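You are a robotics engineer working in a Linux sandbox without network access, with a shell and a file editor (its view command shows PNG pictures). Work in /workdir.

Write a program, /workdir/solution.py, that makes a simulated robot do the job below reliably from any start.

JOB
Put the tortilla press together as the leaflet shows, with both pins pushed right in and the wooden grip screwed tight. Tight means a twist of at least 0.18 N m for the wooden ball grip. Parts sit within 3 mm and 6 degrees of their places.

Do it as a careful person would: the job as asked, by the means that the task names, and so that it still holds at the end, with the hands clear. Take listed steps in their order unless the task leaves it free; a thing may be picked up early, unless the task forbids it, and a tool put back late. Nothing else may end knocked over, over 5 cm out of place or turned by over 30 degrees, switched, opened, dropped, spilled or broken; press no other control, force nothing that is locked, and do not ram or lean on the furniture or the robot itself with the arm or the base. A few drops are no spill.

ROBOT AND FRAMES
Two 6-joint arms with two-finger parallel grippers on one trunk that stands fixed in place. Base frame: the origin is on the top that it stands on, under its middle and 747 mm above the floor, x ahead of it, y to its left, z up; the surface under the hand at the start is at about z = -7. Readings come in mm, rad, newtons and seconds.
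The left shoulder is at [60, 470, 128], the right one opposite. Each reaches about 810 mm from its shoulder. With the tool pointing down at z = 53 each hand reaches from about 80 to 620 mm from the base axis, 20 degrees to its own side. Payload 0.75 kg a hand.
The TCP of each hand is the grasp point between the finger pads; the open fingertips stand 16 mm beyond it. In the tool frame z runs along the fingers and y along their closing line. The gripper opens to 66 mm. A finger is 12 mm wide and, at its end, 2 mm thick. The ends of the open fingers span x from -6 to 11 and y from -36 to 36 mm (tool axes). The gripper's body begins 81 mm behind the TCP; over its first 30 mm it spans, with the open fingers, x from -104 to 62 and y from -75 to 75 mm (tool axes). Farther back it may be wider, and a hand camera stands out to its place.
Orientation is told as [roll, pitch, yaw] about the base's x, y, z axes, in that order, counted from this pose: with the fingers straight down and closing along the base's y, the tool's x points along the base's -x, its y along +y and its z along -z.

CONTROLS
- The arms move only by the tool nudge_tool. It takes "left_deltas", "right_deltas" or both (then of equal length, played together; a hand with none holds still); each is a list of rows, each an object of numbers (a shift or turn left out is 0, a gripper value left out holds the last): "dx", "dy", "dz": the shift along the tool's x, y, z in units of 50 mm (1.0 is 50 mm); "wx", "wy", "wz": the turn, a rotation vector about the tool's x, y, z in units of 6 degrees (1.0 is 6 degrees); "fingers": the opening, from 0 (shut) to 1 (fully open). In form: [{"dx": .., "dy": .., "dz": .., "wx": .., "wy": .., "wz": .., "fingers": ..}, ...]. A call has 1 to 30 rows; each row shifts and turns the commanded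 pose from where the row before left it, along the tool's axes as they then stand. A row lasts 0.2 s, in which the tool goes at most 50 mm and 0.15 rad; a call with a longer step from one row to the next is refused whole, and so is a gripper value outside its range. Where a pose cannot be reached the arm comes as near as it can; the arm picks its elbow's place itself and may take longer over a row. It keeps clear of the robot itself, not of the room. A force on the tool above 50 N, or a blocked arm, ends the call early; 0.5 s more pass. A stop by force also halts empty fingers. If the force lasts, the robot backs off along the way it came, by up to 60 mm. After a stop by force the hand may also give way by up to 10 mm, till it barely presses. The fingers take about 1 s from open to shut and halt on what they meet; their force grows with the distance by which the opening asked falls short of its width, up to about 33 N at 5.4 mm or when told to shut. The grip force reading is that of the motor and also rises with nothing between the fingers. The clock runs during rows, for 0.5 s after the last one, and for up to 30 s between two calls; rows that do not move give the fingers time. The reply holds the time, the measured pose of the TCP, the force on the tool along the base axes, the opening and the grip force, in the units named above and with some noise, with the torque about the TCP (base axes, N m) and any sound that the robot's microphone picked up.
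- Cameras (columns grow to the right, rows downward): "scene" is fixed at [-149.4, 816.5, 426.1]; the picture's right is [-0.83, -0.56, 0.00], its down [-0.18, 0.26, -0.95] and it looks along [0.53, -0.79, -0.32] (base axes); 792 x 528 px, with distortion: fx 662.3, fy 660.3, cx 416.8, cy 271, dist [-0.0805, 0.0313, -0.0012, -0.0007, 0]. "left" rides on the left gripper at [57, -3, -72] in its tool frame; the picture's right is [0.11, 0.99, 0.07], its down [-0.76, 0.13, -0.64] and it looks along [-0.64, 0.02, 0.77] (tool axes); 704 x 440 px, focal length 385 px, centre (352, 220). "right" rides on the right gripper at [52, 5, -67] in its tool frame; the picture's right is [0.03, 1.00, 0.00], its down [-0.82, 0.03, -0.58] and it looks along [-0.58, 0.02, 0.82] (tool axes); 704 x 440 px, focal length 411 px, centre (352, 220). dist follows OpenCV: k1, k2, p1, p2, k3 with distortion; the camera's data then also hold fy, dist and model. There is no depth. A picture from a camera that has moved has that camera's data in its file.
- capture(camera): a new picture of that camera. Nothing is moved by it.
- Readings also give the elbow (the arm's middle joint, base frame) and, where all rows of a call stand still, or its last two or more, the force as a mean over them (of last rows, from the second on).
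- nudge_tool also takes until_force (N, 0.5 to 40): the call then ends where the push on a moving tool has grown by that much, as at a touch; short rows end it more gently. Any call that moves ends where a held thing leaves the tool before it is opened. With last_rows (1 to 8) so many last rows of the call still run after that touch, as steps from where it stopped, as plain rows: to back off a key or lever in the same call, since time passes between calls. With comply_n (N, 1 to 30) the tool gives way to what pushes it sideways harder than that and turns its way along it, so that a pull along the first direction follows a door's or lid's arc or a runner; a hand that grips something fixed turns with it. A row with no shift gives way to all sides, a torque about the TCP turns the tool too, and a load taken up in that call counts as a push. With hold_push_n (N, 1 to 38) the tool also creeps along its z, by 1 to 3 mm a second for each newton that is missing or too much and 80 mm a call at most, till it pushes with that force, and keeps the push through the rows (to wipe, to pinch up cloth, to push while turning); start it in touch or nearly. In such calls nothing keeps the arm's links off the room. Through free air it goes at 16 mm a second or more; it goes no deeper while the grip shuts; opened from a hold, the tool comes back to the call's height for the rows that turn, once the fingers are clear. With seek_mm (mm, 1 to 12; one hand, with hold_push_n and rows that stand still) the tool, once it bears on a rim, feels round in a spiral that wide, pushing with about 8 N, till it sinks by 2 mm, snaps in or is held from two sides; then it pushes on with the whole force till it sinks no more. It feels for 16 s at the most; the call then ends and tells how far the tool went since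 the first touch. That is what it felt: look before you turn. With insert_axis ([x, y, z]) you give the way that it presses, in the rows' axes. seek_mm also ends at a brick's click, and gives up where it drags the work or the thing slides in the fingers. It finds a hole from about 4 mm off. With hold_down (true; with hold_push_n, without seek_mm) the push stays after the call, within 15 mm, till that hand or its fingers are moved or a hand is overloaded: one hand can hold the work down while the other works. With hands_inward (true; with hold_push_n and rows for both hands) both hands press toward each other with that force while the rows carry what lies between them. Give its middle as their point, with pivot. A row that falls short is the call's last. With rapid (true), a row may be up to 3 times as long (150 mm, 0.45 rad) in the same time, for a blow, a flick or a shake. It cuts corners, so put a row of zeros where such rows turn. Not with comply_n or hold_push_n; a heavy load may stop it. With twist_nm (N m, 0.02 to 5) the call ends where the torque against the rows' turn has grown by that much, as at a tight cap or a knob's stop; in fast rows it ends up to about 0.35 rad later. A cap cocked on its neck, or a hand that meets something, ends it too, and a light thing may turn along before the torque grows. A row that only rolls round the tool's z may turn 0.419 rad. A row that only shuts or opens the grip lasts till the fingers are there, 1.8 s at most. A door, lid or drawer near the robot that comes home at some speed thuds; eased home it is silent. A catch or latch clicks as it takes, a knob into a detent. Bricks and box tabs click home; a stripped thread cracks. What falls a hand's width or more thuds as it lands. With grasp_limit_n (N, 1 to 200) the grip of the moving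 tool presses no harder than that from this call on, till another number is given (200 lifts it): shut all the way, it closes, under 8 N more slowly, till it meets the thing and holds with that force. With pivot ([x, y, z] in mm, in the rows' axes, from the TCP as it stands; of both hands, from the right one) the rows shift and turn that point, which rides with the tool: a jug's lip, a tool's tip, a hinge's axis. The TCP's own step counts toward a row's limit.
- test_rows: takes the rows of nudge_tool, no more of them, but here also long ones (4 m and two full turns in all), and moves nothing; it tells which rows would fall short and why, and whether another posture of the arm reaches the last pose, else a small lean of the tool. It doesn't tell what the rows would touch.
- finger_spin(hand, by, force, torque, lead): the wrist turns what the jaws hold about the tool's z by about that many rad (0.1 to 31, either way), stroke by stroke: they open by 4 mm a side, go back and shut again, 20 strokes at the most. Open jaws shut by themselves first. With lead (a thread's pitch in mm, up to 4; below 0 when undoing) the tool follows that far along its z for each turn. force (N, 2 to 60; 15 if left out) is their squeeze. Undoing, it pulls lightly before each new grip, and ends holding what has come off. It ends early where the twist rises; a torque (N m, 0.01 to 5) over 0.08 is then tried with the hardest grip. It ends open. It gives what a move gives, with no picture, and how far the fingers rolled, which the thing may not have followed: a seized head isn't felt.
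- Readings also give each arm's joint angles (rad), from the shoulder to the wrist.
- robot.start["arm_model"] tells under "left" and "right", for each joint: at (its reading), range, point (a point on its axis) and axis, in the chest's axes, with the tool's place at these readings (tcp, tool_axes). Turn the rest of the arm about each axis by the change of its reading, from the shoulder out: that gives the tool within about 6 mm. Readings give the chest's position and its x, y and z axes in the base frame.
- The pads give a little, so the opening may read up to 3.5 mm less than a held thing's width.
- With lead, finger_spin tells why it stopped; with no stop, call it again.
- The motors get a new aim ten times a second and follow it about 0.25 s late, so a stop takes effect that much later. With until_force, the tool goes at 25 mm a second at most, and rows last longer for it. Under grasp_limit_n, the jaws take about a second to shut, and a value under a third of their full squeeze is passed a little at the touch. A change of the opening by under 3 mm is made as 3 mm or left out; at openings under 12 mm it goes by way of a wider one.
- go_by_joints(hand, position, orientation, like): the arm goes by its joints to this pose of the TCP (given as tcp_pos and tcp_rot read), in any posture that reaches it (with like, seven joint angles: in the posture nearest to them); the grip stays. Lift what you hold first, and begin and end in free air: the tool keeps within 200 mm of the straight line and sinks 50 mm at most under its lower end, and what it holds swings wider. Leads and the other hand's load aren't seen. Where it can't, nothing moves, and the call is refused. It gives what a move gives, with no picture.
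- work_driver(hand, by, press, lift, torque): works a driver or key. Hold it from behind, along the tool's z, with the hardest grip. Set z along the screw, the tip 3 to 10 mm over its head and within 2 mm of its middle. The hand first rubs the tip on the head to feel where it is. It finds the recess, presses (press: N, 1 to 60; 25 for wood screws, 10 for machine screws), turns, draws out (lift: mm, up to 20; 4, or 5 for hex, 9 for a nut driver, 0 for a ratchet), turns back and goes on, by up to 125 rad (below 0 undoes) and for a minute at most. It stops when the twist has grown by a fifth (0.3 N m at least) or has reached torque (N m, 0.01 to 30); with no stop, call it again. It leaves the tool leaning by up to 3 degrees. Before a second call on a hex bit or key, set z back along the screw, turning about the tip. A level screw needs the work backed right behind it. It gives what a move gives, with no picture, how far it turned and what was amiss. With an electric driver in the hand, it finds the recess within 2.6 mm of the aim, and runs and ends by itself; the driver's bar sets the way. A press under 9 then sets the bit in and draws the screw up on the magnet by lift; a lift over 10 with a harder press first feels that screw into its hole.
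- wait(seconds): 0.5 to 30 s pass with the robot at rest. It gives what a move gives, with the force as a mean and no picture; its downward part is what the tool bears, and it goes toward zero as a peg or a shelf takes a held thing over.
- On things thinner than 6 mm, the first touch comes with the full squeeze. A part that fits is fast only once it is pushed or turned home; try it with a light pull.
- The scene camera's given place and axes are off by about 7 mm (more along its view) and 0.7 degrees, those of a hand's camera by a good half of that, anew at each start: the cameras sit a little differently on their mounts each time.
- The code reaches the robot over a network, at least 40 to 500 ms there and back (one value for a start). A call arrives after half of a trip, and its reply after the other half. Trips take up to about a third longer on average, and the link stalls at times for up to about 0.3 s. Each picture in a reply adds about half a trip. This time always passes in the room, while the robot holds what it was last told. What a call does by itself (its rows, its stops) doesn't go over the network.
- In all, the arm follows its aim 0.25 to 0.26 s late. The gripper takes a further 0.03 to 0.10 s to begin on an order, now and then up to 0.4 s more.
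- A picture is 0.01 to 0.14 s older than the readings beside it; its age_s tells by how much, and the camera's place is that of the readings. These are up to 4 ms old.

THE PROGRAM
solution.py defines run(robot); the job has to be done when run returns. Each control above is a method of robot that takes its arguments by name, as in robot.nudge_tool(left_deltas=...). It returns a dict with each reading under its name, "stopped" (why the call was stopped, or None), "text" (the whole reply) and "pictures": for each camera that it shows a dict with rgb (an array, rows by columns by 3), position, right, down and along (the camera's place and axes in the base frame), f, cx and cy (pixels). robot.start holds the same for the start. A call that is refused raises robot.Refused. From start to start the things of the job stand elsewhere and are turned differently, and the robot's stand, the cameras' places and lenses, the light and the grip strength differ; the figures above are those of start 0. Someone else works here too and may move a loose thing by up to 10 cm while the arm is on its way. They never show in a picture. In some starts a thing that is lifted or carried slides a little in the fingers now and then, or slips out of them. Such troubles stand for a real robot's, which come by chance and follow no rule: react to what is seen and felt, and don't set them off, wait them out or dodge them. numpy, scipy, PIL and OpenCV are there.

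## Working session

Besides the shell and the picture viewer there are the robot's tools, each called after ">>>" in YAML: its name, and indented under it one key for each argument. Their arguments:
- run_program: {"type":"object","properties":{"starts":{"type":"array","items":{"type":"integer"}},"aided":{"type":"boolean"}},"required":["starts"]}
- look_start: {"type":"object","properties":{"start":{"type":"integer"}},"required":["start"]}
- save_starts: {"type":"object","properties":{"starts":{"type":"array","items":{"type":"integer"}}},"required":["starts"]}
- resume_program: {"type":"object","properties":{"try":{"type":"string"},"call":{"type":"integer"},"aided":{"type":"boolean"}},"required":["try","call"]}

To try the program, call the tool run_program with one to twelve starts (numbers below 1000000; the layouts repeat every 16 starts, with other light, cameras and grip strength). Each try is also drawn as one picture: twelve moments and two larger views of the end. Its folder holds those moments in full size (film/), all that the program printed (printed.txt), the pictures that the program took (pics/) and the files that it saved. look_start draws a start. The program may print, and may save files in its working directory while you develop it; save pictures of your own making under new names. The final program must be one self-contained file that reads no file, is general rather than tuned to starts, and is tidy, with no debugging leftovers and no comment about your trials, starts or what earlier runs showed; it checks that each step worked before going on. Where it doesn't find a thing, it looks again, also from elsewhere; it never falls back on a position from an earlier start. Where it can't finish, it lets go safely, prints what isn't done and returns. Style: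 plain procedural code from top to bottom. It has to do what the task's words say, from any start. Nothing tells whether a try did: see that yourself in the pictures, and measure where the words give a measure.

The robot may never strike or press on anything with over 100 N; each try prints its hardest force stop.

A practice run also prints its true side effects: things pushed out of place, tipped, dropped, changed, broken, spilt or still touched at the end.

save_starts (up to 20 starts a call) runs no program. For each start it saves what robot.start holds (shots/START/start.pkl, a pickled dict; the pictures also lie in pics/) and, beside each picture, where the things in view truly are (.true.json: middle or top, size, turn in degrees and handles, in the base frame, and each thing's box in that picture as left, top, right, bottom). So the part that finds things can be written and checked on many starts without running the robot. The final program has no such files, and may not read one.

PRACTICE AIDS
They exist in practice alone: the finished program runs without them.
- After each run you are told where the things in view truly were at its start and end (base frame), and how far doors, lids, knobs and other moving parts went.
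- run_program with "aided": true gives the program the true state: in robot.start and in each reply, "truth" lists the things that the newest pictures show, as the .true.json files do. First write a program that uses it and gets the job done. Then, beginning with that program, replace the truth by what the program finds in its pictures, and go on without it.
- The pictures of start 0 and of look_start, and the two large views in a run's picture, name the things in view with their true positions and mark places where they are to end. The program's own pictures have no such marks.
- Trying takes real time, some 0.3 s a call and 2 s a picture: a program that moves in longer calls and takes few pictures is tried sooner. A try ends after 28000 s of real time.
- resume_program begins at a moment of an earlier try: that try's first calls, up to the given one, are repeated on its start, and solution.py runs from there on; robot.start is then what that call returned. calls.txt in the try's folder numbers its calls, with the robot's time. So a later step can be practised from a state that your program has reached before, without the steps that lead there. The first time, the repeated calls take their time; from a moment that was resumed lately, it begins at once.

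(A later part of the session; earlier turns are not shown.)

```bash
cd /workdir/dev; cat p2_find.py p4_look.py p6_slide.py
```

```text
# ---------------------------------------------------------------- finding the parts

GREEN = np.array([-0.7, -0.3])
CELL = 2.5
GRID = np.dstack(np.meshgrid(np.arange(70, 640, CELL), np.arange(-620, 660, CELL), 0, indexing="ij"))
COLOUR = {"base": "not green", "plate": "not green", "lever": "not green", "grip": "wood",
          "first pin": "red", "second pin": "red"}
MIDDLE = {"base": 18 * Z, "plate": 5 * Z, "lever": BAR_MIDDLE, "grip": 23 * Z,
          "first pin": ZERO, "second pin": ZERO}
# How a part may rest: its tilt about its y in degrees, the height of its middle over the board,
# and how many of its headings look alike from afar.
RESTS = {"base": [(0, 18, 2)], "plate": [(0, 5, 1)], "lever": [(0, 10, 2), (90, 3, 2), (-90, 3, 2)],
         "first pin": [(0, 10, 1)], "second pin": [(0, 10, 1)],
         "grip": [(0, 21, 1), (180, 10, 1), (85, 12, 8), (130, 12, 8)]}
SLANT = {"base": 0.002, "plate": 0.02, "lever": 0.04, "grip": (0.1, 0.1, 0),
         "first pin": (0, 0.2, 0), "second pin": (0, 0.2, 0)}


def ground():
    return where("base")[2, 3] if "base" in W["est"] else 4.0


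def middle(name):
    return spot(name, MIDDLE[name])


def learn_colours(hand, shots):
    """Notes how grey and the board's green look to this camera."""
    tints = np.vstack([shot["tint"][(shot["free"] > 0) & (shot["rgb"][..., 1] > 50)][::20]
                       for shot in shots])
    greenness = (tints @ GREEN).clip(-0.25, 0.6)
    divide = np.percentile(greenness, (10, 95)).mean()
    for _ in range(6):
        grey = greenness < divide
        divide = 0.55 * np.median(greenness[grey]) + 0.45 * np.median(greenness[~grey])
    W["colours"][hand] = np.median(tints[grey], 0), divide


def coloured(shot, colour):
    grey, divide = W["colours"][shot["hand"]]
    red, blue = np.moveaxis(shot["tint"] - grey, 2, 0)
    if colour == "red":
        return (red > 0.4) & (red - blue > 0.35)
    if colour == "wood":
        return (red > 0.12) & (red - blue > 0.3) & (blue < -0.5 * red)
    return (shot["tint"] @ GREEN > divide) == (colour == "green")


def from_above(shot, image, height):
    """The image as it would lie on a level plane; zero where the camera doesn't see well."""
    camera = place(shot["hand"] + " camera", W["est"], shot["joints"])[0]
    near = np.linalg.norm(GRID - camera[:3, 3], axis=2) < 1.8 * camera[2, 3] + 30
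    return sample(np.float32(image) * shot["free"], project(shot, camera, GRID + height * Z)) * near


def find_board(shots):
    """The green board's middle, with x toward the leaflet, and its half width and length."""
    votes = sum(from_above(shot, coloured(shot, "green") - 0.4, ground()) for shot in shots)
    green = cv2.morphologyEx(np.uint8(votes > 0), cv2.MORPH_OPEN, np.ones((9, 9), np.uint8))
    if green.sum() < 5000:
        raise Setback("the green board isn't in sight")
    centre, sides, angle = cv2.minAreaRect(np.float32(GRID[green > 0][:, :2]))
    across = np.arctan(np.tan((angle + 90 * (sides[0] > sides[1])) * DEG))
    W["board"], W["board size"] = pose((*centre, 0), across * Z), np.sort(sides) / 2


def footprint(name, T, points):
    """Which of the points lie straight below the part when it has that pose."""
    below = points.reshape(-1, 3) * [1, 1, 0] - 200 * Z
    return behind(name, T, T[:3, 3] + 1e5 * Z, below).reshape(points.shape[:-1])


def resting(name, at, yaw, tilt, height):
    return (pose((*at[:2], ground() + height * size()), yaw * Z) @ turn(tilt * DEG * Y)
            @ pose(-size() * MIDDLE[name]))


def outline_matches(shot, name):
    """Places and turns at which the part's colour and outline show, each with its score."""
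    height = ground() + RESTS[name][0][1]
    solid = from_above(shot, coloured(shot, "not green") - 0.5, height)
    colour = cv2.GaussianBlur(from_above(shot, coloured(shot, COLOUR[name]), height), (0, 0), 2)
    allowed = (colour > 0.35) & (apply(inv(W["board"]), GRID)[..., 0] < W["board size"][0] + 12)
    if not allowed.any():
        return []
    half = 54
    cells = CELL * np.dstack(np.mgrid[-half:half + 1, -half:half + 1, 0:1])
    template = np.float32(footprint(name, resting(name, ZERO, 0, 0, 0), cells))
    template = cv2.GaussianBlur(template, (0, 0), 1) - cv2.GaussianBlur(template, (0, 0), 5)
    template /= template.clip(0).sum()
    yaws = [0] if name == "grip" else range(0, 360, 5)
    area = find_objects(np.uint8(solid != 0))[0]
    scores = np.array([cv2.filter2D(solid[area], -1, cv2.warpAffine(
        template, cv2.getRotationMatrix2D((half, half), yaw, 1), template.shape),
        borderType=cv2.BORDER_CONSTANT) for yaw in yaws])
    scores += colour[area] * (COLOUR[name] != "not green")
    scores *= allowed[area]
    peaks = (scores > 0.3) & (scores == maximum_filter(scores, (7, 17, 17), mode=("wrap", "nearest", "nearest")))
    return [(scores[k, i, j], GRID[area][i, j], yaws[k] * DEG, shot) for k, i, j in np.argwhere(peaks)]


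def likeness(name, shots):
    """How well these pictures bear out a part's pose; about zero if it isn't there."""
    total = 0
    for shot in shots:
        edges = in_sight(shot, name, W["est"])
        if len(edges[0]) >= 15:
            strength = nearest_edges(shot, *predict(shot, name, W["est"], *edges)[:2], 1.3)[2]
            total += (strength.mean() - 0.8 * GOOD_FIT) * len(strength) ** 0.75
    return total


def try_pose(name, guess, doubt, shots, own, limit):
    """Fits a guess of a pose to its own picture and then to the others, leaving the filter as it is.
    Gives the likeness, the new estimates and their covariance."""
    start, result = (W["est"], W["cov"]), (0, W["est"], W["cov"])
    W["est"], W["cov"] = dict(start[0]), start[1].copy()
    assume(name, guess, *doubt)
    if see(own, name, limit):
        for shot in shots:
            if shot is not own:
                see(shot, name)
        result = likeness(name, shots), W["est"], W["cov"]
    W["est"], W["cov"] = start
    return result


def look_alikes(T):
    """Poses in which the lever's bar lies on the same line, with the stud up or to a side."""
    bar = pose(size() * BAR_MIDDLE)
    poses = [T @ bar @ pose(slide * Y, roll * DEG * Y) @ turn(swing * DEG * Z) @ inv(bar)
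             for slide, roll, swing in product((0, -22, 22), range(0, 360, 90), (0, 180))]
    return [T for T in poses if T[2, 2] > -0.7]


def search(name, shots, close=False):
    """Looks for a part anywhere in these pictures."""
    taken = [middle(other) for other in PINS if name in PINS and other != name and other in W["est"]]
    matches = [match for shot in shots for match in outline_matches(shot, name)
               if all(length((match[1] - other)[:2]) > 14 for other in taken)]
    guesses = []
    if name in W["est"]:
        guesses += product([where(name)] + ([seat(name)] if name in EYE else []), shots)
    for _, at, yaw, shot in sorted(matches, key=lambda match: -match[0])[:2 if name == "grip" else 6]:
        for tilt, height, turns in RESTS[name]:
            guesses += [(resting(name, at, yaw + 2 * np.pi * i / turns, tilt, height), shot)
                        for i in range(turns)]
    tried = [(0, W["est"], W["cov"])]
    for T, own in guesses:
        up = abs(T[2, :3])
        tried.append(try_pose(name, T, (30 - 25 * up, SLANT[name] + 0.2 * up), shots, own, 9))
    proof, est, cov = max(tried, key=itemgetter(0))
    if proof and close and name == "lever":
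        tried += [try_pose(name, T, ((6, 9, 6), (0.02, 0.06, 0.02)), shots, own, 25)
                  for T, own in product(look_alikes(est[name]), (shots[0], shots[2]))]
    proof, W["est"], W["cov"] = max(tried, key=itemgetter(0))
    return proof > 0
# ---------------------------------------------------------------- looking for a part

# Wide views for the left hand, mirrored for the right: x, y, bearing and dip in degrees.
WIDE_VIEWS = ((320, 370, -30, 70), (330, 210, -62, 70), (310, 25, -70, 55))
MORE_VIEWS = ((420, 150, -35, 55), (190, 140, -95, 65), (200, 300, -70, 80), (430, 330, -10, 60),
              (330, 510, 10, 70))


def wide_look(hand, x, y, bearing, dip):
    return look(hand, np.array([x, y * SIDE[hand], 0]), bearing * SIDE[hand] * DEG, dip * DEG, 355)


def glimpse(name, shots):
    """Notes roughly where a part lies, without trusting so small a likeness any further."""
    est, cov = dict(W["est"]), W["cov"].copy()
    if not search(name, shots):
        return False
    T, W["est"], W["cov"] = where(name), est, cov
    assume(name, T, 10, 0.05)
    return True


def survey():
    """Looks over the whole table with both hands, and learns how their cameras sit."""
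    shots = {}
    for hand in HANDS:
        shots[hand] = [wide_look(hand, *view) for view in WIDE_VIEWS]
        for shot in shots[hand]:
            see(shot, hand)
        learn_colours(hand, shots[hand])
        park(hand)
    find_board(shots["left"] + shots["right"])
    search("base", shots["right"]) or search("base", shots["left"])
    for name in PARTS[1:]:
        glimpse(name, shots[OWNER[name]])
    for hand in HANDS[::-1]:
        locate("base", hand)
    find_board(shots["left"] + shots["right"])


def look_around(name, hand):
    """Takes wide views until the part shows. Each call goes on with other views than the last."""
    rounds = list(product((hand, OTHER[hand]), (WIDE_VIEWS, MORE_VIEWS)))
    for _ in rounds:
        eye, views = rounds[W["rounds"] % len(rounds)]
        W["rounds"] += 1
        if eye not in W["held"]:
            park(OTHER[eye])
            if glimpse(name, [wide_look(eye, *view) for view in views]):
                return
    raise Setback(f"the {name} is nowhere to be seen")


def locate(name, hand):
    """Measures a part's pose from two sides, and follows it if it isn't where it was."""
    found = name in W["est"]
    for attempt in range(6):
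        if not found:
            look_around(name, hand)
        park(OTHER[hand])
        target = middle(name)
        bearing = heading(target - SHOULDER[hand]) + (0, 0.3, 0, -0.3, 0, 0.5)[attempt]
        distance = 240 if name in ("base", "plate") else 195
        shots = [look(hand, target + end * side * where(name)[:3, 1], bearing + side * SIDE[hand] * 35 * DEG,
                      dip * DEG, distance)
                 for side, dip in ((-1, 42), (1, 58)) for end in ((-85, 85) if name == "lever" else (0,))]
        if name == "base":
            loosen(name, (2, 2, 0), 0.02 * Z)
        found = (name == "base" and all([see(shot, name) for shot in shots])) or search(name, shots, True)
        note('located', name, found, middle(name) - target, where(name)[2, :3], [round(fit(shot, name)[0], 2) for shot in shots])
        if found and length(middle(name) - target) < 45:
            if np.mean([fit(shot, name)[0] > GOOD_FIT for shot in shots]) > 0.7:
                W["rounds"] = 0
                return shots
            found = attempt % 2 == 0
    raise Setback(f"the {name} can't be made out")
# ---------------------------------------------------------------- making room and reach

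# For each step, the point of the base that the hand works at, and how far from its shoulder it may be.
REACH = {"plate": (ZERO, 560), "first pin": (LOW_HINGE + 33 * X, 590), "lever": (ZERO, 560),
         "second pin": (TALL_HINGE + 33 * X, 590), "grip": (TALL_HINGE + STUD_TOP, 547)}
FEET_RADIUS = 85


def base_state():
    T = where("base")
    return np.array([*T[:2, 3], heading(T[:3, 0])])


def in_base_axes(states, points):
    """The points' level coordinates in the axes of a base at each of the states (x, y, yaw)."""
    turned = ((points[:, 0] - states[:, :1] + 1j * (points[:, 1] - states[:, 1:2]))
              * np.exp(-1j * states[:, 2:])) / size()
    return turned.real, turned.imag


def crowding(states, posts):
    """By how many mm a base at each of the states is too near to other parts or the board's edge."""
    x, y = in_base_axes(states, posts)
    gap = np.minimum(np.hypot(x, y) - 81, np.hypot(x, abs(y) - 92) - 30).min(1, initial=99)
    beyond = abs(apply(inv(W["board"]), states * [1, 1, 0])[:, :2]) + 95 * size() - W["board size"]
    return 2 * ((8 - gap).clip(0) + beyond.clip(0).sum(1))


def awkwardness(states, posts, name):
    """By how many mm reach and room fall short for fitting a part. A pin has to go in along the
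    arm's reach, where the arm pushes well and gives way sideways."""
    point, reach = REACH[name]
    shoulder = in_base_axes(states, SHOULDER[worker(name)][None])
    x, y = shoulder[0][:, 0] - point[0], shoulder[1][:, 0] - point[1]
    short = (size() * np.hypot(x, y) - reach).clip(0)
    if name in PINS:
        short += 2 * (abs(np.arctan2(y, x)) / DEG - 12).clip(0)
    if name in ("first pin", "grip"):
        turned = states[:, 2] - heading(W["board"][:3, 0])
        ahead = apply(inv(W["board"]), states * [1, 1, 0])[:, 0] - size() * point[1] * np.sin(turned)
        short += 0.7 * (ahead + 30 - W["board size"][0]).clip(0)
    if name == "first pin":
        x, y = in_base_axes(states, posts[posts[:, 2] > ground() + 12])
        short += np.minimum(45 - abs(x - 68), 28 - abs(y - point[1])).max(1, initial=0)
    return short


def slide_path(change):
    """The base's states along a steady turn about one point, from where it is now."""
    angles = np.linspace(0, change[2] + 1e-6, 9)
    shifts = complex(*change[:2]) * np.expm1(1j * angles) / np.expm1(1j * angles[-1])
    return base_state() + np.c_[shifts.real, shifts.imag, angles]


def skid(changes, handle):
    """By how many mm each slide strays from how the base would trail after the handle by itself.
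    That much the fingers have to force, which twists the handle out of them."""
    angles = changes[:, 2] + 1e-6
    pull = changes @ [1, 1j, 0] * 1j * angles / np.expm1(1j * angles) * np.exp(-1j * base_state()[2])
    return (abs(pull.real + FEET_RADIUS ** 2 * angles / handle[1])
            - 0.25 * np.hypot(abs(pull), FEET_RADIUS * angles)).clip(0)


def drawbacks(states, posts, steps):
    return crowding(states, posts) + sum(weight * awkwardness(states, posts, name)
                                         for weight, name in zip((1.5, 0.5, 0.5, 0.5), steps))


def best_slide(handle, posts, steps):
    changes = np.mgrid[-160:161:10, -200:201:10, -175:180:5].reshape(3, -1).T * [1, 1, DEG]
    effort = 3 * skid(changes, handle) + 0.05 * np.linalg.norm(changes * [1, 1, 80], axis=1)
    likely = np.argsort(effort + drawbacks(base_state() + changes, posts[:0], steps))[:3000]
    costs = effort[likely] + drawbacks(base_state() + changes[likely], posts, steps)
    paths = [(costs[i], slide_path(changes[likely[i]])) for i in np.argsort(costs)[:600]]
    return min(paths, key=lambda path: path[0] + crowding(path[1][1:], posts).max())[1]


def plan_slide(posts, steps, gain):
    """The part, hand, grasp, width and path for the slide that best suits the steps to come, by a
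    free pair of ears or by the pinned lever. None if no slide brings that gain."""
    handles = [("base", 49, HINGE[pin] + Z - X) for pin in PINS if not engaged(pin)]
    handles += [("lever", 13.2, np.array([0, 65, 53]))] * engaged("second pin")
    plans = [(drawbacks(base_state()[None], posts, steps)[0] - gain, None)]
    for name, width, handle in handles:
        states = best_slide(handle, posts, steps)
        path = [pose((x, y, ground()), yaw * Z) for x, y, yaw in states]
        for hand, yaw, pitch in product(HANDS, (90, -90), (0, 20, -20)):
            hold = grasp(handle, yaw, pitch)
            strains = [strain(hand, T @ hold, min(66, width + 20), posts) for T in path]
            flips = abs(np.diff([joints_for(hand, T @ hold)[5] for T in path[:1] + path])) > 2
            costs = drawbacks(states, posts, steps) + 25 * np.maximum.accumulate(strains + 99 * flips) ** 2
            plans += [(costs[end] + abs(pitch) / 5 + (54 - handle[2]) / 5,
                       (name, hand, hold, width, path[1:end + 1])) for end in range(2, 9)]
    return min(plans, key=itemgetter(0))[1]


def steady_board(hand, path):
    """Presses on a free spot of the board, well away from the path of the press."""
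    posts, plans = obstacles()[::2], []
    for x, y in product(range(140, 441, 20), range(120, 481, 20)):
        at = np.array([x, y * SIDE[hand], ground()])
        T = pose(at, heading(at - SHOULDER[hand]) * Z) @ turn(np.pi * Y) @ pose(-FINGERTIP)
        inside = (W["board size"] - abs(apply(inv(W["board"]), at)[:2])).min()
        apart = min(length(at - stop[:3, 3]) for stop in path)
        plans.append((2 * min(inside, 35) + min(gap_to(posts, at[None], 0), 65) + min(apart, 260)
                      - 30 * strain(hand, T, 4, posts) - 0.02 * length(at - SHOULDER[hand]), T))
    goal = max(plans, key=itemgetter(0))[1]
    note('steady', hand, goal[:3, 3], max(plans, key=itemgetter(0))[0] - 395)
    press_on(hand, goal, (ZERO, 10), (ZERO, 16), (ZERO, 18))


def slide_base(name, hand, hold, width, path):
    """Slides the press along the path, by a grasp on the base or on the lever, while the other hand
    holds the board. The lever has to take up the play of its hinge first."""
    note('slide', base_state() / [1, 1, DEG], (hand, round(hold[1, 3]), len(path), path[-1][:2, 3], round(heading(path[-1][:3, 0]) / DEG)))
    hinge = inv(where("base")) @ seat(name) if name == "lever" else np.eye(4)
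    hold = inv(hinge) @ hold
    aside = apply(inv(where("base")) @ path[-1] @ hinge, hold[:3, 3])[0]
    grasped = hinge @ turn(-np.clip(aside / 60, -0.08, 0.08) * (name == "lever") * Z) @ hold
    park(hand)
    steady_board(OTHER[hand], path)
    close_on(name, hand, hold, width)
    for T in path + path[-1:]:
        guide(hand, T @ grasped, 2 * Z, 1.5, 8)
        if abs(opening(hand) - size() * width) > 5:
            break
    ease(hand)
    T = where(hand) @ inv(grasped)
    assume("base", pose((*T[:2, 3], ground()), heading(T[:3, 0]) * Z), (8, 8, 1), SLANT["base"] + 0.08 * Z)
    fingers(hand, size() * width + 20)
    let_go(hand)
    ease(OTHER[hand])
    let_go(OTHER[hand])
    locate("base", hand)
    inspect_press(OTHER[hand])
    note('slid', base_state() / [1, 1, DEG])


def make_room(name):
    """Slides the press over the board until the hands have reach and room to fit this part. Before
    the lever covers the last free ears, the steps after it count too. True if a hand had to move."""
    steps = [step for step in STEPS if step not in W["fitted"]]
    loose = [part for part in steps
             if not (engaged(part) or (part in W["est"] and length((middle(part) - middle("base"))[:2]) < 70))]
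    for count in range(5):
        if all(awkwardness(base_state()[None], part_points(loose), step)[0] < 12 + 50 * engaged(name)
               for step in steps[:3 if name == "lever" else 1]):
            return count > 0
        for part in EYE:
            if part in loose and part != name and not count:
                locate(part, taker(part))
        plan = plan_slide(part_points(loose)[::2], steps[:1] if name == "plate" else steps, 5 + 6 * count)
        if not plan:
            break
        slide_base(*plan)
    return True


def straighten(name):
    """Swings the pinned plate or lever into line with the base. False if it is in line already."""
    point = np.array((0, -25, 24) if name == "plate" else (0, 160, 0))
    note('in line', name, apply(inv(seat(name)), spot(name, point))[0])
    if abs(apply(inv(seat(name)), spot(name, point))[0]) < 1.7:
        return False
    hand, hold = min(product(HANDS, [grasp(point, yaw, 0) for yaw in (90, -90)]),
                     key=lambda g: strain(g[0], where(name) @ g[1], 30, obstacles(*PARTS)))
    park(OTHER[hand])
    before = inv(close_on(name, hand, hold, 14.5, gap=16))
    settle(hand, seat(name) @ before, PAD, (4, 0.5, 4), 8)
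    ease(hand)
    fingers(hand, 36)
    let_go(hand)
    assume(name, inv(where("base")) @ seat(name), 1, 0.015, "base")
    return True
```

```bash
cd /workdir/dev; cat p3_move.py p5_take.py
```

```text
# ---------------------------------------------------------------- moving

PAD = np.array([2.5, 0, 10])  # the point of the tool at which things are held
STIFFNESS = 1000 * np.array([43, 265, 227, 78, 37, 30])  # N mm per rad
FINGERTIP = np.array([0, 0, 16.4])
HAND_BALLS = np.array([(0, 50, -97, 30), (0, -50, -97, 30), (0, 0, -105, 38), (-75, 0, -108, 33),
                       (45, 0, -85, 22), (0, 0, -150, 40), (0, 0, -200, 40)])
FINGER_BALLS = np.array([(2.5, 1, 11, 5), (2, 4, 0, 9), (0, 9, -15, 14), (-2, 16, -35, 20),
                         (-4, 24, -58, 24)])


def hand_of(name):
    """The hand that a part rides with, or None."""
    while name and name not in HANDS:
        name = W["parent"].get(name)
    return name


def tool_for(name, goal):
    """The pose of the hand that puts what it holds, or itself, at goal."""
    return goal @ inv(where(name)) @ where(hand_of(name))


def part_points(names):
    return np.vstack([np.zeros((0, 3))] + [spot(name, SHAPES[name]["edges"][::4, :3])
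                                           for name in names if name in W["est"]])


def obstacles(*but):
    return part_points(name for name in PARTS if name not in but and not hand_of(name))


def arm_balls(hand, tool, width):
    """Centres and radii of balls that cover fingers, hand and forearm; the last is the elbow."""
    q = joints_for(hand, tool)
    elbow = SHOULDER[hand] + apply(turn(q[0] * Z) @ turn(q[1] * Y), UPPER_ARM)
    centres = apply(tool, np.vstack(both_fingers(FINGER_BALLS[:, :3], width) + [HAND_BALLS[:, :3]]))
    forearm = np.linspace(centres[-1], elbow, 6)[1:]
    return (np.vstack([centres, forearm]),
            np.r_[FINGER_BALLS[:, 3], FINGER_BALLS[:, 3], HAND_BALLS[:, 3], [35] * 5])


def gap_to(points, centres, radii):
    """The least gap between the balls and posts that reach up to the points."""
    apart = centres[:, None] - points
    apart[..., 2] = apart[..., 2].clip(0)
    return (np.linalg.norm(apart, axis=2).min(1, initial=999) - radii).min()


def room_for(hand, tool, width=66):
    """The least gap between an arm and the leaflet, camera pole, wall and other arm."""
    centres, radii = arm_balls(hand, tool, width)
    others, other_radii = arm_balls(OTHER[hand], where(OTHER[hand]), opening(OTHER[hand]))
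    gaps = [np.linalg.norm(centres[:, :2], axis=1) - 55, centres[:, 1] + 580,
            (np.linalg.norm(centres[:, None] - others, axis=2) - other_radii).min(1)]
    if "board" in W:
        gaps.append(W["board size"][0] + 25 + 0.35 * centres[:, 2] - apply(inv(W["board"]), centres)[:, 0])
    return (np.array(gaps) - radii).min()


def rows_along(path):
    steps = [inv(a) @ b for a, b in zip(path, path[1:])]
    return [dict(zip(("dx", "dy", "dz", "wx", "wy", "wz"),
                     np.r_[T[:3, 3] / 50, rotation_of(T) / (6 * DEG)].tolist())) for T in steps]


def nudge(hand, rows, **options):
    """Plays the rows. False if they were stopped."""
    for i in range(0, len(rows), 30):
        stopped = read(W["robot"].nudge_tool(**{hand + "_deltas": rows[i:i + 30]}, **options))["stopped"]
        if stopped:
            W["aim"][hand] = W["joints"][hand]
        for holder, (name, width) in W["held"].items():
            if opening(holder) < 0.45 * width:
                raise Setback(f"the {name} has slipped from the fingers")
        if stopped:
            return False
    return True


def way(hand, q, by, count):
    """Poses of the tool as the joints turn: a straight line if it is short, and never below one."""
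    path = [chain(hand, q + t * by)[0] for t in np.linspace(0, 1, count + 1)]
    for T, straight in zip(path, np.linspace(path[0][:3, 3], path[-1][:3, 3], count + 1)):
        T[:3, 3] = straight if abs(by).max() < 0.45 else [*T[:2, 3], max(T[2, 3], straight[2])]
    return path


def move_joints(hand, by, step=30, share=1.0):
    """Turns the joints, each after taking up that share of the lead which its friction asks for."""
    q, old = W["joints"][hand], W["lead"][hand]
    full = np.where(abs(by) > 1e-6, np.sign(by) * JOINT_LAG, old)
    lead = old + share * (full - old)
    count, excess = 0, 2
    while excess > 1:
        count = max(count + 1, int(count * excess))
        path = way(hand, q + JOINT_SAG + lead, by, count)
        excess = max(max(length(T[:3, 3]) / step, length(rotation_of(T)) / 0.11)
                     for T in (inv(a) @ b for a, b in zip(path, path[1:])))
    path = [chain(hand, q + JOINT_SAG + old)[0]] + path[1 if abs(by).max() < 0.03 else 0:]
    W["aim"][hand] = W["aim"][hand] + lead - old + by
    nudge(hand, rows_along(path))
    went = W["joints"][hand] - q
    lead = np.clip(lead + by - went, -JOINT_LAG, JOINT_LAG)
    W["lead"][hand] = lead + (full - lead) * np.clip(went * np.sign(by) / 0.02, 0, 1)


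def move(name, goal, step=30):
    """Moves a hand, or the part that it holds, to goal or as near as the arm reaches."""
    hand = hand_of(name)
    q = joints_for(hand, tool_for(name, goal))
    q += max(0, JOINT_LOW[2] - 0.05 - q[2]) * np.array([0, -0.5, 1, 0, -0.5, 0])
    by = q.clip(JOINT_LOW - 0.05, JOINT_HIGH + 0.05) - W["joints"][hand]
    by[abs(by) < [0.001, 0.001, 0.002, 0.008, 0.008, 0.008]] = 0
    move_joints(hand, by, step)


def guide(name, goal, slack, lift, step):
    """Moves toward goal and up by lift, without straining against errors within slack."""
    move(name, raised(goal @ pose((inv(goal) @ where(name))[:3, 3].clip(-slack, slack)), lift), step)


def force(hand):
    return np.array(W["reply"][hand + "_ft_force"])


def levers(hand, point):
    """How a point that rides with the hand moves as each joint turns."""
    twists = chain(hand, W["joints"][hand] + W["est"][hand + " joints"])[1]
    return twists[:3] + np.cross(twists[3:].T, point).T


def settle(name, goal, point=ZERO, within=1.0, tries=12):
    """Brings a point of a hand or held part to where goal puts it, with the three big joints."""
    hand, landed = hand_of(name), False
    for _ in range(tries):
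        here = apply(where(name), point)
        miss = point - apply(inv(goal), here)
        landed = landed or force(hand)[2] > 10
        if landed:
            miss -= min(0, miss @ goal[2, :3]) * goal[2, :3]
        if (abs(miss) < within).all():
            return
        miss[abs(miss) < 0.5 * np.array(within)] = 0
        arms = levers(hand, here)[:, :3]
        by = np.linalg.solve(arms, goal[:3, :3] @ miss)
        by[abs(by) * np.linalg.norm(arms, axis=0) < 0.35 * np.min(within)] = 0
        move_joints(hand, np.r_[0.8 * by / max(1, abs(by).max() / 0.06), ZERO], 2, 0.6)


def bear(hand, push):
    """Winds up the soft joints, so that the fingers push harder by about that force."""
    move_joints(hand, levers(hand, apply(where(hand), PAD)).T @ push / STIFFNESS, 6, 0)


def ease(hand):
    """Takes the command back to where the arm is, so that it neither pushes nor springs away."""
    move_joints(hand, (W["joints"][hand] - W["aim"][hand]).clip(-0.2, 0.2), 6, 0)
    W["lead"][hand] = np.zeros(6)


def travel(name, goal):
    """Goes up, over and down to goal, no higher than it takes to pass clear of everything."""
    hand = hand_of(name)
    ends = [where(hand), tool_for(name, goal)]
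    load = apply(inv(ends[0]), part_points(part for part in PARTS if hand_of(part) == hand))
    load = np.vstack([load, *both_fingers(FINGERTIP, opening(hand))])
    posts, plans = obstacles(), []
    for height in (30, 45, 60, 80, 100, 125, 160):
        over = [raised(T, max(0, ground() + height - apply(T, load)[:, 2].min())) for T in ends]
        a, b = (joints_for(hand, T) for T in over)
        gap = min(min(gap_to(posts, apply(T, load), 0), room_for(hand, T, opening(hand)) + 8,
                      gap_to(posts, *arm_balls(hand, T, opening(hand))),
                      apply(T, load)[:, 2].min() - ground() - 10) for T in way(hand, a, b - a, 14))
        plans.append((min(gap, 15) - 0.02 * height, over))
        if gap > 15:
            break
    over = max(plans, key=itemgetter(0))[1]
    if over[0][2, 3] > ends[0][2, 3] + 2:
        move(hand, over[0], 20)
    move(hand, over[1], 22 if len(load) > 2 else 35)
    if over[1][2, 3] > ends[1][2, 3] + 2:
        move(hand, ends[1], 15)
    W["aim"][hand] = W["joints"][hand] + W["lead"][hand]


def fingers(hand, width, **options):
    nudge(hand, [{"fingers": float(np.clip(width / 66, 0, 1))}, {}], **options)


def press_on(hand, goal, *pushes):
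    """Sets the shut fingers down at goal, and bears on with each (sideways, downward) force in turn."""
    fingers(hand, 4)
    travel(hand, raised(goal, 15))
    settle(hand, raised(goal, 6), FINGERTIP, 2.5, 4)
    settle(hand, raised(goal, -3), FINGERTIP, (4, 4, 2), 1)
    for sideways, down in pushes:
        bear(hand, sideways - (down - force(hand)[2]) * Z)
    note('pressing', apply(inv(goal) @ where(hand), FINGERTIP) - FINGERTIP, force(hand))


def view_pose(hand, target, bearing, dip, distance):
    """The tool's pose from which the camera sees target just off the fingertips."""
    eye = W["est"][hand + " camera"][:3, 3] * [1, 0, 1]
    sight = unit(np.array([16, 0, 16]) - eye)
    T = turn(bearing * Z) @ turn((np.arctan2(-sight[0], sight[2]) + dip + np.pi / 2) * Y)
    return pose(target - apply(T, eye + distance * sight)) @ T


def aim_camera(hand, target, bearing, dip, distance, room=20):
    """Goes as near to the wished view of target as the arm safely can."""
    changes = [(swing, nod, farther) for swing in range(-180, 180, 15)
               for nod in (0, -12, 12, -24, 24, 36) for farther in (0, -30, 40, 90, 150)
               if 12 * DEG < dip + nod * DEG < 85 * DEG]
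    posts = obstacles()
    others, radii = arm_balls(OTHER[hand], where(OTHER[hand]), opening(OTHER[hand]))
    held = [name for name, _ in W["held"].values()]
    for swing, nod, farther in sorted(changes, key=lambda c: length(np.array(c) / (30, 20, 60))):
        goal = view_pose(hand, target, bearing + swing * DEG, dip + nod * DEG, distance + farther)
        sight = np.linspace((goal @ W["est"][hand + " camera"])[:3, 3], target, 12)[:-3, None]
        if (joint_margin(hand, goal) > 0.03 and goal[2, 3] > ground() + 55 and room_for(hand, goal) > room
                and gap_to(posts, *arm_balls(hand, goal, 66)) > 25
                and (np.linalg.norm(sight - others, axis=2) - radii).min() > 5
                and not any(behind(name, where(name), sight[0, 0], target[None])[0] for name in held)):
            travel(hand, goal)
            break
    if opening(hand) < 60:
        fingers(hand, 66)


def look(hand, *view):
    aim_camera(hand, *view)
    return snap(hand)


def park(hand):
    goal = pose((300, 400 * SIDE[hand], 170), np.pi * Y)
    if length(where(hand)[:3, 3] - goal[:3, 3]) > 30:
        travel(hand, goal)
# ---------------------------------------------------------------- taking and laying down

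def seat(name):
    """The pose that a part has in the finished press."""
    if name == "grip":
        T = where("lever") @ pose(size() * (STUD_TOP * Y + BOSS_TOP * Z))
        return T @ turn(heading((inv(T) @ where(name))[:3, 0]) * Z)
    if name in PINS:
        return where("base") @ pose(size() * (HINGE[name] + (EAR_FACE + PIN_SHOULDER) * X), np.pi * Z)
    return where("base") @ pose(size() * (HINGE[name] - EYE[name]))


def miss(name):
    """Where a part's eye, tip or neck is from its place, in the axes that it has there."""
    point = PIN_TIP if name in PINS else EYE.get(name, ZERO)
    return apply(inv(seat(name)), spot(name, point)) - size() * point


def shaft():
    return size() * (PIN_TIP[0] - PIN_SHOULDER)


def engaged(name, within=7):
    """Whether a pin's tip is in its hinge, or the grip's neck over the stud."""
    if name not in W["est"] or (name == "grip" and "lever" not in W["fitted"]):
        return False
    x, y, z = miss(name).tolist()
    if name in PINS:
        return bool(2.5 - shaft() < x < 8 and abs(y) < within and np.hypot(y, z) < min(9, x + shaft()))
    return bool(name == "grip" and np.hypot(x, y) < within and -12 < z < 7)


def grasp(point, yaw, pitch):
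    """The tool's pose in a part's axes: from above, leaning back by pitch from the heading yaw."""
    return pose(size() * np.array(point), yaw * DEG * Z) @ turn((180 - pitch) * DEG * Y) @ pose(-PAD)


def grasps_for(name, up):
    """How wide a part is where it is taken from its side up, and the grasps, each with its cost."""
    if name in PINS:
        return 17.8, [(abs(pitch - 24) / 15, grasp(-X, 0, pitch)) for pitch in (8, 16, 24, 30)]
    if name == "lever" and up[2] < 0.7:
        lying = pose(BAR_MIDDLE * Z, np.sign(up[0]) * np.pi / 2 * Y)
        return 12.9, [(abs(pitch) / 30, lying @ grasp((0, 135, 1.5), yaw, pitch))
                      for yaw in (90, -90) for pitch in (0, 15, -15)]
    if name in EYE:
        width, point, toward_eye = ((11.2, (0, 6, 18.9), 90) if name == "plate"
                                    else (13.2, (0, 108, -0.5), -90))
        return width, [(abs(pitch) / 30 + (yaw != toward_eye), grasp(point, yaw, pitch))
                       for yaw in (90, -90) for pitch in (0, 15, 30, -15, -30)]
    if up[2] > 0.7:
        return 31.4, [(0, grasp(21 * Z, yaw, 0) @ pose(1.5 * X)) for yaw in range(0, 360, 20)]
    if up[2] < -0.85:
        return 20.4, [(0, turn(np.pi * X) @ grasp(-5 * Z, yaw, 0)) for yaw in range(0, 360, 20)]
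    lying = turn(heading(up) * Z) @ pose(3 * Z, np.pi / 2 * Y)
    return 20.4, [(0, lying @ grasp(ZERO, yaw, 0)) for yaw in (0, 180)]


def strain(hand, tool, width, posts):
    """Near zero for a pose that the arm takes with ease, and the more the tighter it gets."""
    return (30 * max(0, 0.15 - joint_margin(hand, tool, raised(tool, 40)))
            + 0.2 * max(0, 12 - room_for(hand, tool, width))
            + 0.4 * max(0, 3 - gap_to(posts, *arm_balls(hand, tool, width)))
            + 0.02 * abs(joints_for(hand, tool)[5]))


def close_on(name, hand, hold, width, away=Z, gap=7):
    """Closes the fingers on a part that is so wide, coming from the side away. If a finger lands
    on something next to the part, they come again closer to it; a pin rolls aside for them."""
    width *= size()
    for gaps in ((gap, gap), (2.5, 2.5), (-2.5, 9), (9, -2.5))[:4 if name in PINS else 2]:
        travel(hand, pose(45 * away) @ where(name) @ hold)
        loosen(name, 1, 0.01 * Z)
        if not see(snap(hand), name):
            raise Setback(f"the {name} is no longer where it was")
        fingers(hand, width + sum(gaps))
        goal = where(name) @ hold @ pose((gaps[0] - gaps[1]) / 2 * Y)
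        move(hand, pose(18 * away) @ goal, 8)
        for distance in (15, 10, 5, 0):
            settle(hand, pose(distance * away) @ goal, PAD, 2.5 if distance and min(gaps) > 3 else 1.3, 4)
        if (apply(where(hand), PAD) - apply(goal, PAD)) @ away < 4:
            break
        note('blocked', gaps, apply(where(hand), PAD) - apply(goal, PAD), force(hand))
        ease(hand)
    before = inv(where(hand)) @ where(name)
    fingers(hand, 0, grasp_limit_n=200)
    note('closed on', name, round(opening(hand) - width, 1), apply(before @ hold, PAD) - PAD)
    if not -4.5 < opening(hand) - width < 2.5:
        fingers(hand, width + 14)
        if name in EYE and name not in W["fitted"]:
            del W["est"][name]
        raise Setback(f"the fingers have missed the {name}")
    pad, across = apply(before @ hold, PAD), (before @ hold)[:3, 1]
    return pose(pad * [1, 0, 1], np.cross(across, Y)) @ pose(-pad) @ before


def loosen_in_hand(name, shift, swing):
    """Allows for a held part having slid between the pads, and swung about them."""
    T = inv(W["est"][name]) @ pose(PAD)
    R = T[:3, :3]
    root = (np.block([[R, np.cross(T[:3, 3], R.T).T], [0 * R, R]])
            * [shift, shift / 3, shift, swing / 2, swing, swing / 3])
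    W["cov"][SLOT[name], SLOT[name]] += root @ root.T


def note_held(name, hand, in_hand):
    assume(name, in_hand, 0, 0, hand)
    loosen_in_hand(name, 1.5, 0.04)
    W["held"][hand] = name, opening(hand)


def see_held(name, shots):
    """Fits a held part to the pictures, allowing for a bigger slide if a small one won't do."""
    for shift, swing in ((0, 0), (4, 0.15)):
        loosen_in_hand(name, shift, swing)
        if any([see(shot, name) for shot in shots]):
            return True
    return False


def upright(name):
    return name in PINS or name not in W["est"] or bool(where(name)[2, 2] > 0.7)


def taker(name):
    """The hand that picks a part up: its usual one, unless the other is much nearer."""
    if name not in W["est"]:
        return OWNER[name]
    return min(HANDS, key=lambda hand: length(middle(name) - SHOULDER[hand])
               - (hand == OWNER[name]) * (250 if name in PINS else 40))


def worker(name):
    """The hand that fits a part. One that isn't upright is turned by passing it to the other hand."""
    hand = hand_of(name) or taker(name)
    return hand if upright(name) else OTHER[hand]


def hand_over(name):
    giver, plans = hand_of(name), []
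    hand, (width, grasps) = OTHER[giver], grasps_for(name, Z)
    if name != "grip":
        grasps = [(cost + strain(hand, seat(name) @ hold, 30, obstacles(*PARTS)), hold)
                  for cost, hold in grasps]
    for tilt, spin, (cost, hold) in product((45, 90), range(0, 360, 15), grasps):
        T = (pose((290, 0, 250), SIDE[giver] * tilt * DEG * X) @ turn(spin * DEG * Z)
             @ pose(-size() * MIDDLE[name]))
        tools = {giver: tool_for(name, T), hand: T @ hold}
        (a, a_radii), (b, b_radii) = (arm_balls(arm, tool, 40) for arm, tool in tools.items())
        gap = (np.linalg.norm(a[:, None] - b, axis=2) - a_radii[:, None] - b_radii).min()
        plans.append((min(gap, 12) / 8 - cost / 2 + sum(
            8 * min(joint_margin(arm, tool), 0.3) - 0.05 * abs(joints_for(arm, tool)[5])
            for arm, tool in tools.items()), T, hold))
    _, goal, hold = max(plans, key=itemgetter(0))
    move(giver, raised(where(giver), 110), 20)
    travel(name, goal)
    fingers(hand, 66)
    travel(hand, where(name) @ pose(80 * Z) @ hold)
    loosen_in_hand(name, 1, 0.05)
    see_held(name, [snap(eye) for eye in (giver, hand)])
    in_hand = close_on(name, hand, hold, width, where(name)[:3, 2])
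    del W["held"][giver]
    note_held(name, hand, in_hand)
    fingers(giver, opening(giver) + 26)
    move(giver, where(giver) @ pose(-70 * Z), 12)
    park(giver)
    see_held(name, [snap(hand)])
    mark('handed over')


def take(name):
    """Grasps a part so that it can be brought to its place, and lifts it if it lies loose."""
    hand = taker(name)
    park(OTHER[hand])
    (width, grasps), posts = grasps_for(name, where(name)[2, :3]), obstacles(name)
    ends = [(where(name), posts)] + [(seat(name), posts[:0])] * (name != "grip" and upright(name))
    hold = min(grasps, key=lambda g: g[0] + sum(strain(hand, T @ g[1], width + 14, near)
                                                for T, near in ends))[1]
    W["taken from"] = where(name)
    note_held(name, hand, close_on(name, hand, hold, width))
    if not engaged(name):
        move(hand, raised(where(hand), 30), 10)
    see_held(name, [snap(hand)])
    mark(name + ' held')
    if not upright(name):
        hand_over(name)
    return hand_of(name)


def let_go(hand):
    """Opens the fingers, if they hold a part, and lifts the hand clear."""
    if hand in W["held"]:
        name, width = W["held"].pop(hand)
        attach(name, None)
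        loosen(name, 2, SLANT[name] + 0.03 * Z)
        fingers(hand, width + 14)
    move(hand, raised(where(hand), 45), 12)


def see_again(name, shots, shift, swing):
    """Fits a part of the press anew, which may have shifted and swung round by about that much."""
    loosen(name, shift, swing * Z)
    return any([see(shot, name) for shot in shots])


def watch(name, shift=0.4, swing=0.015, both=False):
    """Measures the held part and the press, with its hand's camera or with both."""
    hand = hand_of(name)
    loosen_in_hand(name, shift, swing)
    shots = [snap(eye) for eye in ((OTHER[hand], hand) if both else (hand,))]
    held, base = see_held(name, shots), see_again("base", shots, (shift, shift, 0), swing / 3)
    if name == "lever":
        see(shots[-1], "plate")
    return held and (see_again("lever", shots, 0.2, swing / 2) if name == "grip" else base)


def look_on(name, hand, inward):
    """Brings the free hand's camera to where it sees the held part meet the press, looking toward
    the middle of the press by that share."""
    target = spot("base", TALL_HINGE + STUD_TOP * Y if name == "grip" else HINGE[name] + 5 * Z)
    ahead = unit(target - SHOULDER[hand])
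    if name == "grip":
        aim_camera(hand, target, heading(ahead), 22 * DEG, 240, 55)
    else:
        aim_camera(hand, target, heading(ahead + inward * unit(middle("base") - target)), 42 * DEG, 210)


def bring(name, offset):
    """Carries the held part to that offset from its place, following the press if it has been moved."""
    eye = OTHER[hand_of(name)]
    for _ in range(3):
        travel(name, seat(name) @ offset)
        if name not in PINS:
            look_on(name, eye, -0.3)
        if watch(name, 2, 0.05, name not in PINS):
            return
        locate("base", eye)
        park(eye)
        if awkwardness(base_state()[None], obstacles(*PARTS), name)[0] > 25:
            break
    raise Setback("the base isn't where it was")


def lower_between_ears(name):
    """Lowers the held part until it lies on the press, with its eye by the stop behind the ears."""
    hand, eye, over = hand_of(name), size() * EYE[name], 17.5 * size() + 4.5
    bring(name, pose((over + 12) * Z))
    look_on(name, OTHER[hand], 0.8)
    watch(name, 0.3, 0.01, True)
    for _ in range(6):
        move(name, raised(seat(name), over), 6)
        settle(name, raised(seat(name), over), eye, (0.5, 1.2, 1.8))
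        settle(name, raised(seat(name), 8), eye, (0.5, 1.2, 3.5), 3)
        watch(name, 0.6, 0.04, True)
        note('between', miss(name))
        if length(miss(name)[1:]) < 14 and abs(miss(name)[0]) < 3:
            move(name, raised(seat(name), 4), 3)
            settle(name, seat(name) @ pose((0, 0.8 * np.sign(HINGE[name][1]), 1.5)), eye, (1.5, 0.7, 1.5), 6)
            ease(hand)
            return
    raise Setback(f"the {name} doesn't go between its ears")


def lies_right(name, shots):
    """Measures the plate or the lever on the base, where it can swing a little to either side."""
    seen = see_again(name, shots, (1 + 2 * (name == "plate"), 1, 0.3), 0.03 + 0.03 * (name == "lever"))
    askew = length(rotation_of(inv(seat(name)) @ where(name)))
    note('lies', name, seen, miss(name), rotation_of(inv(seat(name)) @ where(name)) / DEG)
    return seen and (abs(miss(name)) < (2.5, 3, 2.5)).all() and askew < 5 * DEG


def on_top(name):
    """Whether no later part has been fitted yet."""
    return not W["fitted"] & set(STEPS[STEPS.index(name) + 1:])


def inspect_press(hand):
    """Measures the base, and checks that what lies on it without a pin hasn't shifted."""
    shots = locate("base", hand)
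    for name, pin in zip(EYE, PINS):
        if name in W["fitted"] and not lies_right(name, shots) and on_top(name) and not engaged(pin):
            W["fitted"].remove(name)
            raise Setback(f"the {name} has shifted")


def lay(name):
    hand = take(name)
    lower_between_ears(name)
    let_go(hand)
    shots = [snap(eye) for eye in (OTHER[hand], hand)]
    see_again("base", shots, 0.3, 0.003)
    if not lies_right(name, shots):
        raise Setback(f"the {name} doesn't lie in its place")
    attach(name, "base")
```

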